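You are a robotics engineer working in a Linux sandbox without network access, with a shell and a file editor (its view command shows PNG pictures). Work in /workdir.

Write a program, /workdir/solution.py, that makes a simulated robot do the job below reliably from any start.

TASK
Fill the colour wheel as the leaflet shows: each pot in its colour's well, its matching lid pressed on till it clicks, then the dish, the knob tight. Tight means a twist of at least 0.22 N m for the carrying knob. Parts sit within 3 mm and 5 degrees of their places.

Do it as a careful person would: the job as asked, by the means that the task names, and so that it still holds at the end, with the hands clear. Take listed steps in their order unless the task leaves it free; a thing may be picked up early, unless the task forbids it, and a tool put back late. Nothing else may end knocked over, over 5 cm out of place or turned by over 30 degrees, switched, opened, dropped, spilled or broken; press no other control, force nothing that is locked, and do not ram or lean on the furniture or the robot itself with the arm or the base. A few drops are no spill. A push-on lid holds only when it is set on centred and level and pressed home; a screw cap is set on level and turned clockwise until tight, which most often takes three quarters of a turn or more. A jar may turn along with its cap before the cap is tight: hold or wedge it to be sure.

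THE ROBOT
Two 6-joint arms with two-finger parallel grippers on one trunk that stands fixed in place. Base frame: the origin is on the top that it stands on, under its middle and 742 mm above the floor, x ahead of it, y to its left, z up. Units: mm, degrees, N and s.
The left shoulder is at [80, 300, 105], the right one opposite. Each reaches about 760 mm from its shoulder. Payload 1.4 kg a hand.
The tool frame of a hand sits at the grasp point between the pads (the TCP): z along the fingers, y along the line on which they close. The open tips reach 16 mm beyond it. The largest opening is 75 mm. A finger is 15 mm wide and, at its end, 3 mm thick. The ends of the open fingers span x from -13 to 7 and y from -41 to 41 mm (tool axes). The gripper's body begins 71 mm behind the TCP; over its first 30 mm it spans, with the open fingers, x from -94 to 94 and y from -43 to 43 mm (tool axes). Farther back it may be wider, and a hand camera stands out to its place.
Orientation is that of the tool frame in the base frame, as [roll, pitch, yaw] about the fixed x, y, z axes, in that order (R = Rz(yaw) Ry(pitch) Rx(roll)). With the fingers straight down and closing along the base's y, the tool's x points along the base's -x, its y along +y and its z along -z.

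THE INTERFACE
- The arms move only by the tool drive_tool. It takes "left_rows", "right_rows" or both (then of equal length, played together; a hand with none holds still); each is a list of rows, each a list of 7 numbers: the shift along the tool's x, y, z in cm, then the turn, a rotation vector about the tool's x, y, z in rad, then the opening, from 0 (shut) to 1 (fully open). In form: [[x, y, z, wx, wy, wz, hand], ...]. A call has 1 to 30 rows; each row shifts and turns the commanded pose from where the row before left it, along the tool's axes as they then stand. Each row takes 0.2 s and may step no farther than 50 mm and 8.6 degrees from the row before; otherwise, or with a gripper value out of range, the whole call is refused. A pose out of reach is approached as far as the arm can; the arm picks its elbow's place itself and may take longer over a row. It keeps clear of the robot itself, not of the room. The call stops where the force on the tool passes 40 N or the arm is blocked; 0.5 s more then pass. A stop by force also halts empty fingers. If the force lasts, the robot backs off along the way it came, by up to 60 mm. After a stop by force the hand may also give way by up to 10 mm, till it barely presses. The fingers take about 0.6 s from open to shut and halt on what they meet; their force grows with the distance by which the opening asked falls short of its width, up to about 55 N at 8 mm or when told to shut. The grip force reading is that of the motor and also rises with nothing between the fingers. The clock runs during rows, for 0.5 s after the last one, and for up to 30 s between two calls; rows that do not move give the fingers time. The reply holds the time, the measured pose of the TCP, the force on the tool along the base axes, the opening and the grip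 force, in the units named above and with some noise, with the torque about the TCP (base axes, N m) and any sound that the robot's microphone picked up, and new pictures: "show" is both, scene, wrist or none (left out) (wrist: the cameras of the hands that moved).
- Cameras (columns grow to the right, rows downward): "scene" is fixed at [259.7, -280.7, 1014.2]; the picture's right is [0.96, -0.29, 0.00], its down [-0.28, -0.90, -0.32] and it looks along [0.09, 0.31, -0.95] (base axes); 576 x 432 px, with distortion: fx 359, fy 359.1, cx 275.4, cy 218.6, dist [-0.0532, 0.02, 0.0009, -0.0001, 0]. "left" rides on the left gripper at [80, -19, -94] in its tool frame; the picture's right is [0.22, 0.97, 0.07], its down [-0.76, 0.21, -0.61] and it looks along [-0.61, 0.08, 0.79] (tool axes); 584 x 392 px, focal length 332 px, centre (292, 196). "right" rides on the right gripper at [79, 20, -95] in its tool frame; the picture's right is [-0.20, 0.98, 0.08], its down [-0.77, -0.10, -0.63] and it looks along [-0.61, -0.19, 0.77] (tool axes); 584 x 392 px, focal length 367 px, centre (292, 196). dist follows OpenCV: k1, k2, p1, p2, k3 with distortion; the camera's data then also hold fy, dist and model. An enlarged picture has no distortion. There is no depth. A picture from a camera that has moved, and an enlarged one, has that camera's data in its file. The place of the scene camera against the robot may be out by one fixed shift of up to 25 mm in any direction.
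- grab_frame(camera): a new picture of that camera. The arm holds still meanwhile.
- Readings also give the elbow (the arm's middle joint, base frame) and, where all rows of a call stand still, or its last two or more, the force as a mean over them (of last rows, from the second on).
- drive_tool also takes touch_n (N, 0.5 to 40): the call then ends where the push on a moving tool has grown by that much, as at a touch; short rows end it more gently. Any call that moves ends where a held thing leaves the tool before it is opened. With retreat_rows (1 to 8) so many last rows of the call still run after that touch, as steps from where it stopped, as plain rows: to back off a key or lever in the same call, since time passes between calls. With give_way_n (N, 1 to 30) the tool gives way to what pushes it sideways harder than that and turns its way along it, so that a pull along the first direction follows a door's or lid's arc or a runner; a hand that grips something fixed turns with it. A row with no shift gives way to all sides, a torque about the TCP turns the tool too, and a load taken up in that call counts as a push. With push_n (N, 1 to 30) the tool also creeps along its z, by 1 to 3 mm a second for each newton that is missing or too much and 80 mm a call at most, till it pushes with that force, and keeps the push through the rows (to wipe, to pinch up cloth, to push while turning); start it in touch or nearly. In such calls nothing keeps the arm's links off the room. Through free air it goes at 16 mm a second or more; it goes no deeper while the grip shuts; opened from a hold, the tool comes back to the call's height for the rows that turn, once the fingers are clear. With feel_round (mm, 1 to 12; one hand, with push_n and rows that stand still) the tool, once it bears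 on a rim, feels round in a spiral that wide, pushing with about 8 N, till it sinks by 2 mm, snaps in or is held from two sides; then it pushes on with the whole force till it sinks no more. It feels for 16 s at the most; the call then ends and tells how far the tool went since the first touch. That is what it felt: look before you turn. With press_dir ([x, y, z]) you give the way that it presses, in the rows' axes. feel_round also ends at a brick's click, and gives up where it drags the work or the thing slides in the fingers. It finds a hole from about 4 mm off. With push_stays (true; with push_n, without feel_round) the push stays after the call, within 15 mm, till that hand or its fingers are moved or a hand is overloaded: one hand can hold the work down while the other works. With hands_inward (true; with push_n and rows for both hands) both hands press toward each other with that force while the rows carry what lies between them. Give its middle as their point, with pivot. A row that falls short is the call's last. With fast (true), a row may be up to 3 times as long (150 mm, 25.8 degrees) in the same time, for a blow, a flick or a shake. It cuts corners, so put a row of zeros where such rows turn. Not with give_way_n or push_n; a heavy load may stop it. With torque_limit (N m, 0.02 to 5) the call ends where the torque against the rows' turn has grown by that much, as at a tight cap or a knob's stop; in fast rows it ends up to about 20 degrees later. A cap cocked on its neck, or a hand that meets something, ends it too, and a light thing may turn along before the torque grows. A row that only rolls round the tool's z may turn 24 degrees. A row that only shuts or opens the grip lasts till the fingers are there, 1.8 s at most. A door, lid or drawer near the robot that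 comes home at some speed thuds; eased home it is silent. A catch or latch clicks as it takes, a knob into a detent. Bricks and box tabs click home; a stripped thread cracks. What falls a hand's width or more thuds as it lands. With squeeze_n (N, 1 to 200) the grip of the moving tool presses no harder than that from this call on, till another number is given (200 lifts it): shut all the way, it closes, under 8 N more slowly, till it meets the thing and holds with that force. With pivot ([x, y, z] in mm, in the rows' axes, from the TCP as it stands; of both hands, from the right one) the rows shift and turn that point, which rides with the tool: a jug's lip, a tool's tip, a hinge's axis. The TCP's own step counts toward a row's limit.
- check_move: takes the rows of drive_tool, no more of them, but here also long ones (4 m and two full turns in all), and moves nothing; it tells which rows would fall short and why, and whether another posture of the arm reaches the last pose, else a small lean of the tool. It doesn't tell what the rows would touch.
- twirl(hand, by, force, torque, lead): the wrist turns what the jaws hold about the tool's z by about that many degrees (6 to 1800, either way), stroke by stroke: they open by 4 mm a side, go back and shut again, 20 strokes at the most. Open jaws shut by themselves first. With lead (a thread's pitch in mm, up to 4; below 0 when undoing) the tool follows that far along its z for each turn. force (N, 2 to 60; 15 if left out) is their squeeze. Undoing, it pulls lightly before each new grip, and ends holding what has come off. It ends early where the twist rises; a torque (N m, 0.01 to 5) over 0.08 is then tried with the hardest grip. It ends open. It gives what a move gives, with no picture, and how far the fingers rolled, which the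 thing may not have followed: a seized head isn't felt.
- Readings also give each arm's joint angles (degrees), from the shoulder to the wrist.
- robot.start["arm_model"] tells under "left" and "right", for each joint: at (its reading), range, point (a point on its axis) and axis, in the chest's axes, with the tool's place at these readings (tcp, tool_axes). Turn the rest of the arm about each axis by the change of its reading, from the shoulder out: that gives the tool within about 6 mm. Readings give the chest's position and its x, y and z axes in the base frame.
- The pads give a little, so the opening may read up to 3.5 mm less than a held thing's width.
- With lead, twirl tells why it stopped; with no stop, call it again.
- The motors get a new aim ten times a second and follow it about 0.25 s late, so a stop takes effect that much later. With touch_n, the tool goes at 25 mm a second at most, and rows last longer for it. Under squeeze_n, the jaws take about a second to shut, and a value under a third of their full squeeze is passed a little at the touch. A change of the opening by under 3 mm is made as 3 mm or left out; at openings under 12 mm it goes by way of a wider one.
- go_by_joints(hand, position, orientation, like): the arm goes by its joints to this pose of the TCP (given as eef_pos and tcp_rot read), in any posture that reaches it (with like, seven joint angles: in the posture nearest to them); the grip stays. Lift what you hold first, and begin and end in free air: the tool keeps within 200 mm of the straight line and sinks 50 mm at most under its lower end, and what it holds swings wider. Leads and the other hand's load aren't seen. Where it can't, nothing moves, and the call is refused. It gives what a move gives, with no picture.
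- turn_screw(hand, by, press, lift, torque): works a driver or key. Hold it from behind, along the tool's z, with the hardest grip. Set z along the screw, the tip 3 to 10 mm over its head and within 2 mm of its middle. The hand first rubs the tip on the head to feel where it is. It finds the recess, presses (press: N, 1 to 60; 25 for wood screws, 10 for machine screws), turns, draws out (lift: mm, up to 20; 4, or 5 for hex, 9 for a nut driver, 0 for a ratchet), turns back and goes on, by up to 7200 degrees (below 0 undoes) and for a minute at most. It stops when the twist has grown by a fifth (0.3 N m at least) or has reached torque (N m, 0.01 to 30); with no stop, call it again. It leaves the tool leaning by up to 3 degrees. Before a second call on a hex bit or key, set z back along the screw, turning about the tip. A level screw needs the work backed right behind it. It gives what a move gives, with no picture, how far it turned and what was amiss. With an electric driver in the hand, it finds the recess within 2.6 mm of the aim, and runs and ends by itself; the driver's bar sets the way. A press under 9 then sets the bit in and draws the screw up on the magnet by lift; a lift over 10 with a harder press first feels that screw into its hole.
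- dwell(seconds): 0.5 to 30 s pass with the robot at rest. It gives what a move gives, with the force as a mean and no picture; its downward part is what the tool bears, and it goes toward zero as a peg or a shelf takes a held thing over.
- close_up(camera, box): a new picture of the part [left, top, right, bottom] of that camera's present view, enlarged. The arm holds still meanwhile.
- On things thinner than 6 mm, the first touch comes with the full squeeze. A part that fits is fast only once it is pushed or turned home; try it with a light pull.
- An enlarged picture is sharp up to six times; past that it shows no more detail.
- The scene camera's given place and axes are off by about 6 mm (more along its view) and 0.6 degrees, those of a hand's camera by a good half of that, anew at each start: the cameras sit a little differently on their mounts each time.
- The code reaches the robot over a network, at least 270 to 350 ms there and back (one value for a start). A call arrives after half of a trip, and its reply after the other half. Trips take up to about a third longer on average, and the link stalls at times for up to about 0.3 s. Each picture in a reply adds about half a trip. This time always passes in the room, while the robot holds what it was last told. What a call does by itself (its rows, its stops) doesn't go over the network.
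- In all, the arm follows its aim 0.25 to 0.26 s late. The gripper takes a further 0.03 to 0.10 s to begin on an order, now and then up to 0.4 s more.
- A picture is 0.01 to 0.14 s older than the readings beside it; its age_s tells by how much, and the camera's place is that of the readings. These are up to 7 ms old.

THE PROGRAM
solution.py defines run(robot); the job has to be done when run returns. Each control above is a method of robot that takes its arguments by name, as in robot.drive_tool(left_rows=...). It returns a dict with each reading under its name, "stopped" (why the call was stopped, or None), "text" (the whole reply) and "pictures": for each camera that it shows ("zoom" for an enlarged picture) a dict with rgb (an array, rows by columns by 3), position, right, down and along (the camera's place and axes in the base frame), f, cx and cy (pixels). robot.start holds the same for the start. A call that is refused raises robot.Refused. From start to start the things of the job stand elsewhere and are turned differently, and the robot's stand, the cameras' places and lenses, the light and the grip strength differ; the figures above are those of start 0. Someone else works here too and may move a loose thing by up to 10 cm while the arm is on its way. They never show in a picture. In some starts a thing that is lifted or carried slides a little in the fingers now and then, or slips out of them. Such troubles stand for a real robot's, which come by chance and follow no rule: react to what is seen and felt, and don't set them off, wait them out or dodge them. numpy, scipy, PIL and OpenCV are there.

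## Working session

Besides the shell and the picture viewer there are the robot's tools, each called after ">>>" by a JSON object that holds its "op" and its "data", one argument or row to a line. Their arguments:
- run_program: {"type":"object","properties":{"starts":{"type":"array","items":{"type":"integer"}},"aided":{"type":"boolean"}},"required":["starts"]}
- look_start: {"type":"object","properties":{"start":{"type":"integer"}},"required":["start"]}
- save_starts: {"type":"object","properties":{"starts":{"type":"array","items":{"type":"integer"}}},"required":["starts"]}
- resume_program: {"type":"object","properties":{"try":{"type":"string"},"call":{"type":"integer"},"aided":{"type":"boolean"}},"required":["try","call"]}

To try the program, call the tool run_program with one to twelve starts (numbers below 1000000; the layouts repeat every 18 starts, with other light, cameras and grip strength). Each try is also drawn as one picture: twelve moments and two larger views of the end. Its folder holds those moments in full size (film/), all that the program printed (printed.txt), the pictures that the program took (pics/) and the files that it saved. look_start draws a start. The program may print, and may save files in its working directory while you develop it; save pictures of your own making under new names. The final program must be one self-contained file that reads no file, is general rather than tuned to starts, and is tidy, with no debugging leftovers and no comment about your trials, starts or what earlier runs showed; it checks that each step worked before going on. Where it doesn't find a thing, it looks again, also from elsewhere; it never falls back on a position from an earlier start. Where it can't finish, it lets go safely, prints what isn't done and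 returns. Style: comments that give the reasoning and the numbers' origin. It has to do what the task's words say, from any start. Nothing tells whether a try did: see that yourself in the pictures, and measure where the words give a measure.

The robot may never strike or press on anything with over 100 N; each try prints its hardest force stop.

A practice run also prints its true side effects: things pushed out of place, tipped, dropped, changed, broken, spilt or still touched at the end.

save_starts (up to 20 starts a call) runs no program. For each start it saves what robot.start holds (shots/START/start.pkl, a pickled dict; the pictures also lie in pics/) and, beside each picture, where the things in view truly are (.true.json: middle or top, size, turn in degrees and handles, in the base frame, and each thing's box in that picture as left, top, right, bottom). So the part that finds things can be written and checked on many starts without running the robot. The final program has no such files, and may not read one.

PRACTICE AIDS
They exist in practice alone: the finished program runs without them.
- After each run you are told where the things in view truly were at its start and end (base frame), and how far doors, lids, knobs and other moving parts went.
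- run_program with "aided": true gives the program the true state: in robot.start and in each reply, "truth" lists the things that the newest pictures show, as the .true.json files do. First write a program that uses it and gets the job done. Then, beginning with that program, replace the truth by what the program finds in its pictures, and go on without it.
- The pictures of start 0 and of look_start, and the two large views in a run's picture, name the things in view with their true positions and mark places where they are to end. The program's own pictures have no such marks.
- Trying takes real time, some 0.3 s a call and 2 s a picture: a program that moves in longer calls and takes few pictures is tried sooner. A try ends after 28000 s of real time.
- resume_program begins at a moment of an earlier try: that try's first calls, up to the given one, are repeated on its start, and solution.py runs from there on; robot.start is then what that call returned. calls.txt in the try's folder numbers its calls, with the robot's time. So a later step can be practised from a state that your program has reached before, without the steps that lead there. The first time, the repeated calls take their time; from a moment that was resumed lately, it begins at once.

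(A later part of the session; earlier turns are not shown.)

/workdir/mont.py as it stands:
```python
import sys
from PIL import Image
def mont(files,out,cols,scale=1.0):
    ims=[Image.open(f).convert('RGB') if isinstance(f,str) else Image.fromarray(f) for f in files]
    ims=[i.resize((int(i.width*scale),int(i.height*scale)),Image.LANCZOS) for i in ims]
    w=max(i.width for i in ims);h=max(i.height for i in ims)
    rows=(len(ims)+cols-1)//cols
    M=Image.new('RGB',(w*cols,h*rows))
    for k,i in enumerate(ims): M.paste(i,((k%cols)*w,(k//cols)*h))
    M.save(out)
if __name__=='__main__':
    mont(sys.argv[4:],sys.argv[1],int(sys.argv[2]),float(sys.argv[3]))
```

View /workdir/tmp/a.png

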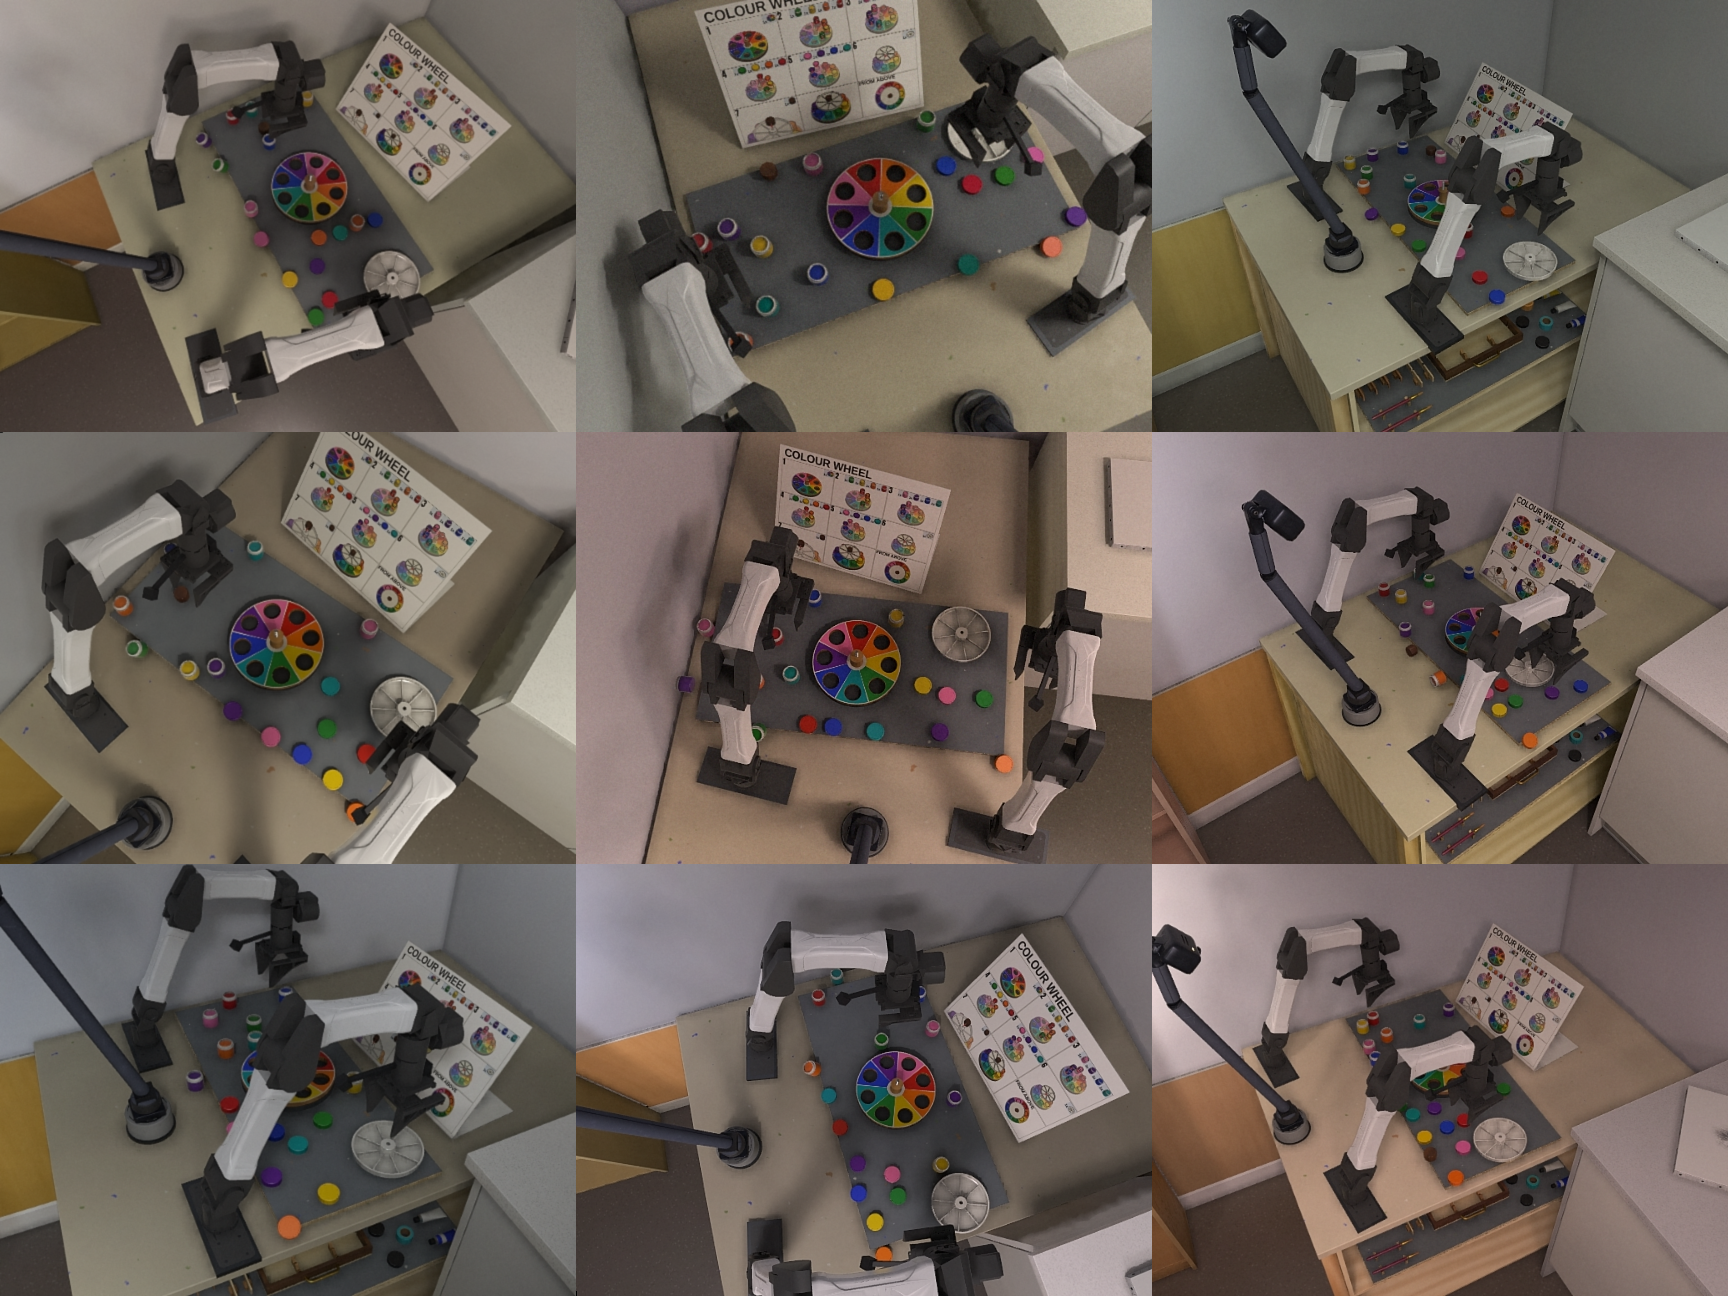

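View /workdir/tmp/b.png

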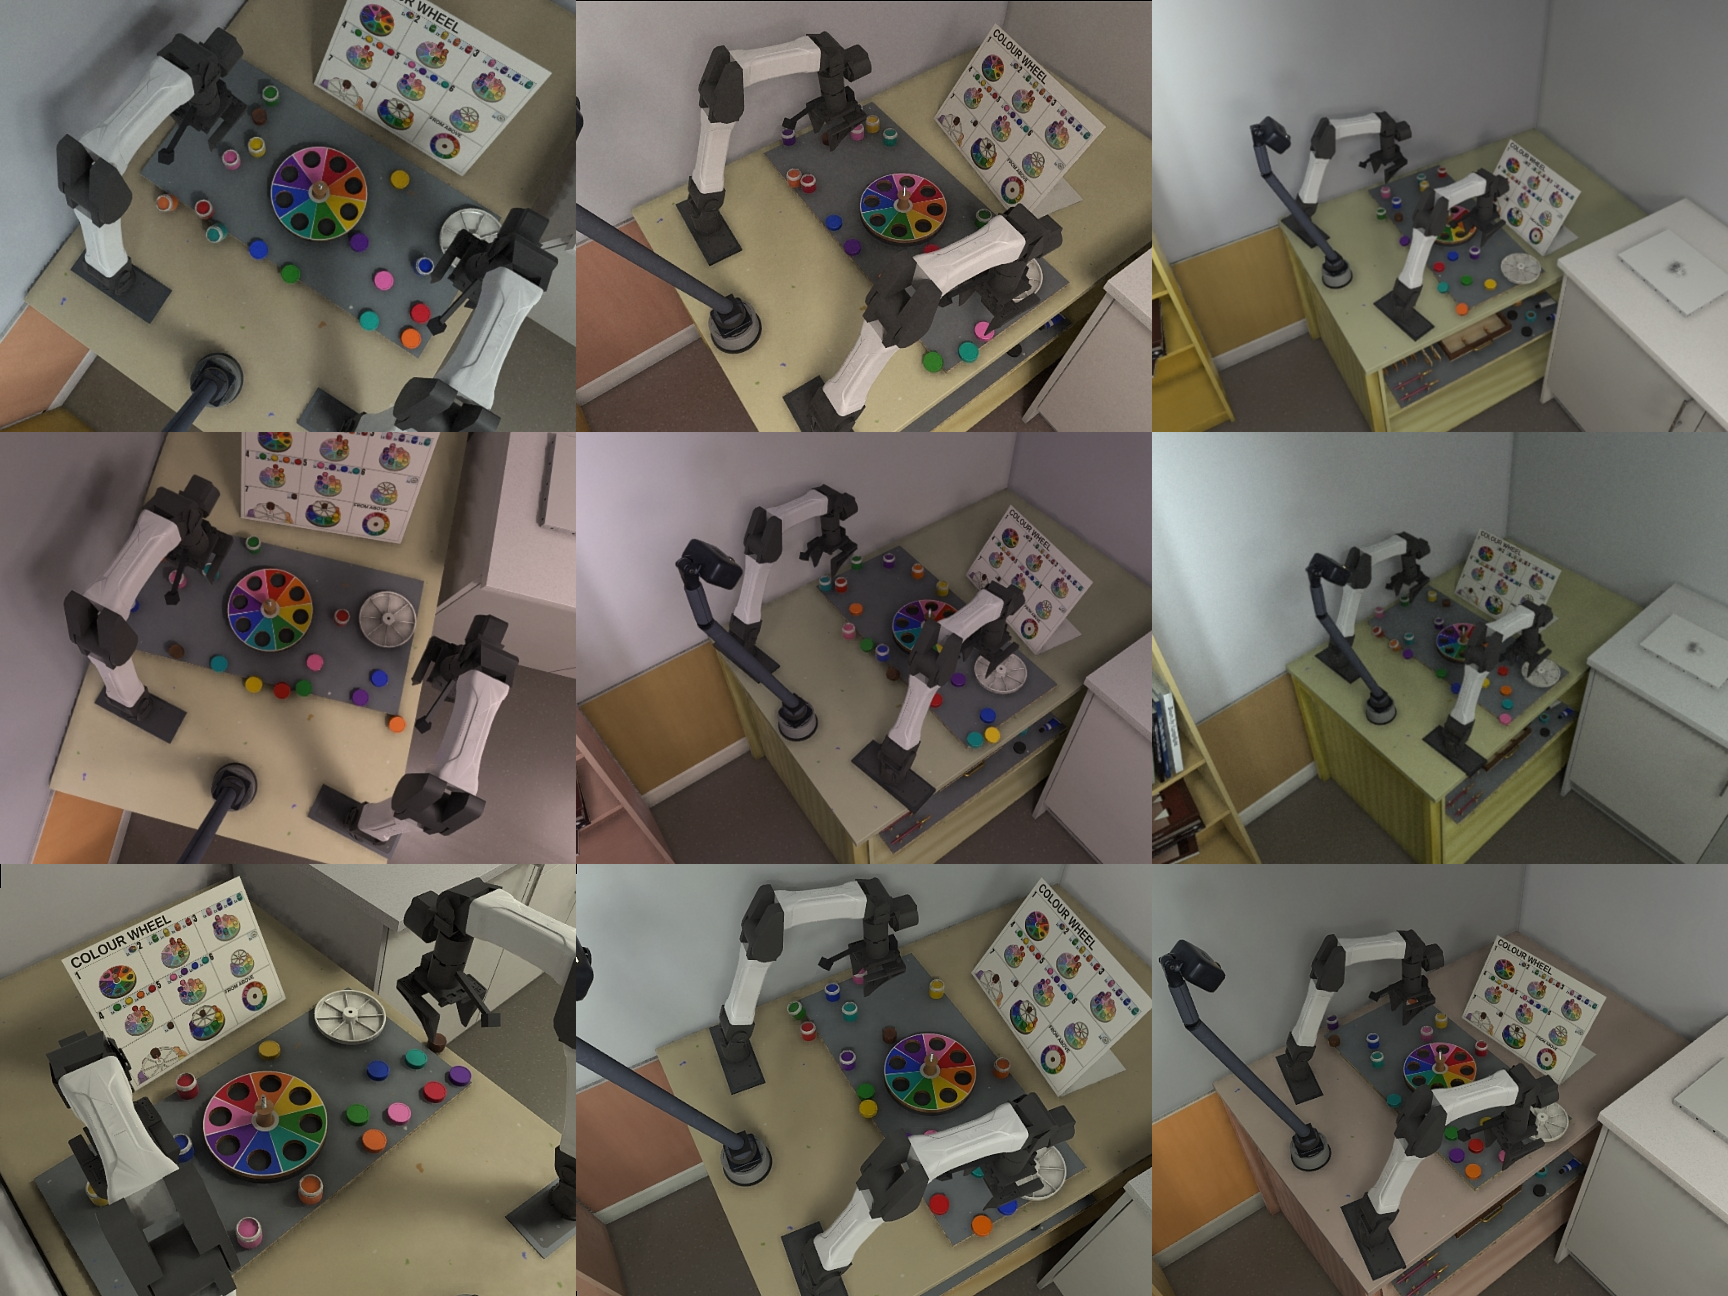

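```bash
cd /workdir; cat > solution.py <<'E'
import numpy as np
def run(robot):
    for box in ([50,10,300,230],[60,60,190,160],[140,20,270,120],[80,120,210,220],[170,70,300,170],[195,195,340,320],[300,110,400,190]):
        r=robot.close_up(camera='scene',box=box)
        print(r['text']); print({k:(v if k!='rgb' else v.shape) for k,v in r['pictures']['zoom'].items()})
    print(r.keys())
    print(r.get('truth'))
    print(robot.start.get('truth'))
    print([a for a in dir(robot) if not a.startswith('_')])
    r=robot.drive_tool(left_rows=[[0,0,-3,0,0,0,1]]*3,right_rows=[[0,0,-3,0,0,0,1]]*3,show='both')
    print(r['text'])
    for i in range(3):
        r=robot.drive_tool(left_rows=[[0,0,0,0,0,0,1]]*1,right_rows=[[0,0,0,0,0,0,1]]*1)
        print(r['text'])
E
```

```text
(no output)
```

>>> {"op": "run_program", "data": {
  "starts": [15],
  "aided": true
}}

```text
start 15: the program ran to its end; ended at 8 s after 11 calls; force stops 0; side effects: none; picture: runs/003_start15/film.png
truly, at the start (base frame, mm): red paint pot middle [616.0, 145.0, 28.0], turned 68.0 degrees; orange paint pot middle [310.0, 65.0, 28.0], turned -81.0 degrees; yellow paint pot middle [497.0, 363.0, 28.0], turned -10.0 degrees; green paint pot middle [361.0, 249.0, 28.0], turned 48.0 degrees; teal paint pot middle [455.0, 292.0, 28.0], turned 153.0 degrees; blue paint pot middle [498.0, 213.0, 28.0], turned 159.0 degrees; purple paint pot middle [523.0, 272.0, 28.0], turned -173.0 degrees; pink paint pot middle [300.0, 189.0, 28.0], turned 159.0 degrees; mixing dish middle [602.0, -232.0, 21.0], turned -164.0 degrees; red pot lid middle [354.0, -252.0, 16.0], turned 172.0 degrees; orange pot lid middle [331.0, -86.0, 16.0], turned 130.0 degrees; yellow pot lid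 middle [616.0, -39.0, 16.0], turned 40.0 degrees; green pot lid middle [392.0, -95.0, 16.0], turned 173.0 degrees; teal pot lid middle [437.0, -275.0, 16.0], turned 73.0 degrees; blue pot lid middle [455.0, -192.0, 16.0], turned -175.0 degrees; purple pot lid middle [357.0, -321.0, 16.0], turned -141.0 degrees
truly, at the end (base frame, mm): red paint pot middle [616.0, 145.0, 28.0], turned 68.0 degrees; orange paint pot middle [310.0, 65.0, 28.0], turned -81.0 degrees; yellow paint pot middle [497.0, 363.0, 28.0], turned -10.0 degrees; green paint pot middle [361.0, 249.0, 28.0], turned 48.0 degrees; teal paint pot middle [455.0, 292.0, 28.0], turned 153.0 degrees; blue paint pot middle [498.0, 213.0, 28.0], turned 159.0 degrees; purple paint pot middle [523.0, 272.0, 28.0], turned -173.0 degrees; pink paint pot middle [300.0, 189.0, 28.0], turned 159.0 degrees; mixing dish middle [602.0, -232.0, 21.0], turned -164.0 degrees; red pot lid middle [354.0, -252.0, 16.0], turned 172.0 degrees; orange pot lid middle [331.0, -86.0, 16.0], turned 130.0 degrees; yellow pot lid middle [616.0, -39.0, 16.0], turned 40.0 degrees; green pot lid middle [392.0, -95.0, 16.0], turned 173.0 degrees; teal pot lid middle [437.0, -275.0, 16.0], turned 73.0 degrees; blue pot lid middle [455.0, -192.0, 16.0], turned -175.0 degrees; purple pot lid middle [357.0, -321.0, 16.0], turned -141.0 degrees
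ft_force: [-3.4, -0.8, -2.0]
left_mean force: [-4.17, -0.61, -1.99]
left_torque: [-0.02, -0.03, -0.01]
left_width: 75.0
left_grip_force: 0.0
left_joint angles: [0.3, 25.4, 0.0, 66.1, 87.6, 89.5, 0.8]
left_elbow: [193.1, 299.0, 343.9]
right_eef_pos: [399.2, -297.5, 155.3]
right_tcp_rot: [179.4, 0.7, -179.9]
right_ft_force: [2.9, 0.5, 0.8]
right_mean force: [2.32, 0.34, 1.37]
right_torque: [-0.02, -0.02, -0.05]
right_width: 75.0
right_grip_force: 0.0
right_joint angles: [0.2, 25.5, 0.0, 66.1, 87.7, 89.4, 0.0]
right_elbow: [194.1, -300.0, 343.0]
left joints allow a turn about the tool's z of: [120.0, -120.0]
right joints allow a turn about the tool's z of: [120.0, -120.0]
chest position: [-0.0, -0.1, 104.8]
chest axes: [[1.0, 0.0, 0.0], [0.0, 1.0, 0.0], [0.0, 0.0, 1.0]]
time_s: 7.1
left_eef_pos: [399.4, 296.4, 156.5]
left_tcp_rot: [-179.5, 1.0, -179.4]
left_ft_force: [-4.4, 0.3, -2.3]
left_mean force: [-4.25, -0.05, -2.17]
left_torque: [0.02, -0.01, 0.0]
left_width: 75.0
left_grip_force: 0.1
left_joint angles: [0.3, 25.4, 0.0, 66.1, 87.6, 89.5, 0.8]
left_elbow: [193.1, 299.0, 343.9]
right_eef_pos: [399.2, -297.5, 155.3]
right_tcp_rot: [179.4, 0.7, -179.9]
right_ft_force: [1.4, 0.3, 0.8]
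right_mean force: [2.04, 0.21, 1.46]
right_torque: [0.01, -0.03, 0.0]
right_width: 75.0
right_grip_force: 0.2
right_joint angles: [0.2, 25.5, 0.0, 66.1, 87.7, 89.4, 0.0]
right_elbow: [194.1, -300.0, 343.0]
left joints allow a turn about the tool's z of: [120.0, -120.0]
right joints allow a turn about the tool's z of: [120.0, -120.0]
chest position: [-0.0, -0.1, 104.8]
chest axes: [[1.0, 0.0, 0.0], [0.0, 1.0, 0.0], [0.0, 0.0, 1.0]]
time_s: 8.1
left_eef_pos: [399.4, 296.4, 156.5]
left_tcp_rot: [-179.5, 1.0, -179.4]
left_ft_force: [-4.2, -0.2, -2.3]
left_mean force: [-4.2, -0.09, -2.36]
left_torque: [0.02, -0.01, 0.02]
left_width: 75.0
left_grip_force: 0.0
left_joint angles: [0.3, 25.4, 0.0, 66.1, 87.6, 89.5, 0.8]
left_elbow: [193.1, 299.0, 343.9]
right_eef_pos: [399.2, -297.5, 155.3]
right_tcp_rot: [179.4, 0.7, -179.9]
right_ft_force: [2.1, 1.2, 1.0]
right_mean force: [2.37, 0.3, 1.38]
right_torque: [-0.01, 0.02, -0.02]
right_width: 75.0
right_grip_force: 0.0
right_joint angles: [0.2, 25.5, 0.0, 66.1, 87.7, 89.4, 0.0]
right_elbow: [194.1, -300.0, 343.0]
left joints allow a turn about the tool's z of: [120.0, -120.0]
right joints allow a turn about the tool's z of: [120.0, -120.0]
chest position: [-0.0, -0.1, 104.8]
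chest axes: [[1.0, 0.0, 0.0], [0.0, 1.0, 0.0], [0.0, 0.0, 1.0]]
```

```bash
cd /workdir; ls -R runs/003_start15; head -c 7000 runs/003_start15/printed.txt | cut -c1-700; cat runs/003_start15/calls.txt; python3 mont.py tmp/a.png 3 1 runs/003_start15/pics/*zoom.png
```

```text
runs/003_start15:
calls.txt
film
film.png
pics
printed.txt
solution.py

runs/003_start15/film:
00_0s.png
01_0s.png
02_0s.png
03_4s.png
04_4s.png
05_4s.png
06_4s.png
07_4s.png
08_4s.png
09_8s.png
10_8s.png
11_8s.png

runs/003_start15/pics:
000_left.json
000_left.png
000_right.json
000_right.png
000_scene.json
000_scene.png
001_zoom.json
001_zoom.png
002_zoom.json
002_zoom.png
003_zoom.json
003_zoom.png
004_zoom.json
004_zoom.png
005_zoom.json
005_zoom.png
006_zoom.json
006_zoom.png
007_zoom.json
007_zoom.png
008_left.json
008_left.png
008_right.json
008_right.png
008_scene.json
008_scene.png
1.94 times; it has an f, cx and cy of its own
{'position': array([ -5.5, 303.9, 857.7]), 'right': array([-0.5396, -0.8419,  0.    ]), 'down': array([-0.6696,  0.4292, -0.6061]), 'along': array([ 0.5103, -0.3271, -0.7954]), 'f': 1037.0, 'cx': 524.3, 'cy': 404.0, 'age_s': 0.028, 'rgb': (435, 576, 3)}
4.26 times; it has an f, cx and cy of its own
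{'position': array([ -5.5, 303.9, 857.7]), 'right': array([-0.5396, -0.8419,  0.    ]), 'down': array([-0.6696,  0.4292, -0.6061]), 'along': array([ 0.5103, -0.3271, -0.7954]), 'f': 2271.9, 'cx': 1017.6, 'cy': 666.1, 'age_s': 0.026, 'rgb': (435, 576, 3)}
4.26 times; it has an f, cx and cy of its own
{'position': array([ -5.5, 303.9, 857.7]), 'right': array([-0.5396, -0.8419,  0.    ]), 'down': array([-0.6696,  0.4292, -0.6061]), 'along': array([ 0.5103, -0.3271, -0.7954]), 'f': 2271.9, 'cx': 673.0, 'cy': 836.9, 'age_s': 0.021, 'rgb': (435, 576, 3)}
4.30 times; it has an f, cx and cy of its own
{'position': array([ -5.5, 303.9, 857.7]), 'right': array([-0.5396, -0.8419,  0.    ]), 'down': array([-0.6696,  0.4292, -0.6061]), 'along': array([ 0.5103, -0.3271, -0.7954]), 'f': 2294.4, 'cx': 936.1, 'cy': 409.3, 'age_s': 0.029, 'rgb': (435, 576, 3)}
4.30 times; it has an f, cx and cy of its own
{'position': array([ -5.5, 303.9, 857.7]), 'right': array([-0.5396, -0.8419,  0.    ]), 'down': array([-0.6696,  0.4292, -0.6061]), 'along': array([ 0.5103, -0.3271, -0.7954]), 'f': 2294.4, 'cx': 545.9, 'cy': 624.5, 'age_s': 0.027, 'rgb': (435, 576, 3)}
3.47 times; it has an f, cx and cy of its own
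{'position': array([ -5.5, 303.9, 857.7]), 'right': array([-0.5396, -0.8419,  0.    ]), 'down': array([-0.6696,  0.4292, -0.6061]), 'along': array([ 0.5103, -0.3271, -0.7954]), 'f': 1849.3, 'cx': 381.9, 'cy': 66.1, 'age_s': 0.025, 'rgb': (435, 576, 3)}
5.40 times; it has an f, cx and cy of its own
{'position': array([ -5.5, 303.9, 857.7]), 'right': array([-0.5396, -0.8419,  0.    ]), 'down': array([-0.6696,  0.4292, -0.6061]), 'along': array([ 0.5103, -0.3271, -0.7954]), 'f': 2881.0, 'cx': -13.3, 'cy': 564.9, 'age_s': 0.043, 'rgb': (435, 576, 3)}
dict_keys(['stopped', 'text', '5.40 times; it has an f, cx and cy of its own', 'truth', 'pictures'])
[{'name': 'red paint pot', 'centre': [616.0, 145.0, 28.0], 'size': [41.0, 41.0, 38.0], 'yaw': 68.0, 'tilt': 0, 'foot_top_z': [9.0, 47.0]}, {'name': 'orange paint pot', 'centre': [310.0, 65.0, 28.0], 'size': [41.0, 41.0, 38.0], 'yaw': -81.0, 'tilt': 0, 'foot_top_z': [9.0, 47.0]}, {'name': 'yellow paint pot', 'centre': [497.0, 363.0, 28.0], 'size': [41.0, 41.0, 38.0], 'yaw': -10.0, 'tilt': 0, 'foot_top_z': [9.0, 47.0]}, {'name': 'green paint pot', 'centre': [361.0, 249.0, 28.0], 'size': [41.0, 41.0, 38.0], 'yaw': 48.0, 'tilt': 0, 'foot_top_z': [9.0, 47.0]}, {'name': 'teal paint pot', 'centre': [455.0, 292.0, 28.0], 'size': [41.0, 41.0, 38.0], 'yaw': 153.0, 'tilt': 0, 'foot_top_z': [9.0, 47.0]}
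[{'name': 'red paint pot', 'centre': [616.0, 145.0, 28.0], 'size': [41.0, 41.0, 38.0], 'yaw': 68.0, 'tilt': 0, 'foot_top_z': [9.0, 47.0]}, {'name': 'orange paint pot', 'centre': [310.0, 65.0, 28.0], 'size': [41.0, 41.0, 38.0], 'yaw': -81.0, 'tilt': 0, 'foot_top_z': [9.0, 47.0]}, {'name': 'yellow paint pot', 'centre': [497.0, 363.0, 28.0], 'size': [41.0, 41.0, 38.0], 'yaw': -10.0, 'tilt': 0, 'foot_top_z': [9.0, 47.0]}, {'name': 'green paint pot', 'centre': [361.0, 249.0, 28.0], 'size': [41.0, 41.0, 38.0], 'yaw': 48.0, 'tilt': 0, 'foot_top_z': [9.0, 47.0]}, {'name': 'teal paint pot', 'centre': [455.0, 292.0, 28.0], 'size': [41.0, 41.0, 38.0], 'yaw': 153.0, 'tilt': 0, 'foot_top_z': [9.0, 47.0]}
['Refused', 'start']
time_s: 4.5
left_eef_pos: [402.3, 296.3, 156.0]
left_tcp_rot: [-179.5, 1.6, -179.4]
left_ft_force: [-5.2, -0.5, -2.0]
left_torque: [0.01, -0.06, 0.0]
left_width: 75.0
left_grip_force: 0.1
left_joint angles: [0.3, 25.3, 0.0, 66.1, 86.9, 89.5, 0.8]
left_elbow: [193.1, 299.0, 343.9]
left hand out
1 0.2 s close_up
2 0.7 s close_up
3 1.2 s close_up
4 1.7 s close_up
5 2.2 s close_up
6 2.7 s close_up
7 3.2 s close_up
8 4.5 s drive_tool
9 6.0 s drive_tool
10 7.1 s drive_tool
11 8.1 s drive_tool
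```

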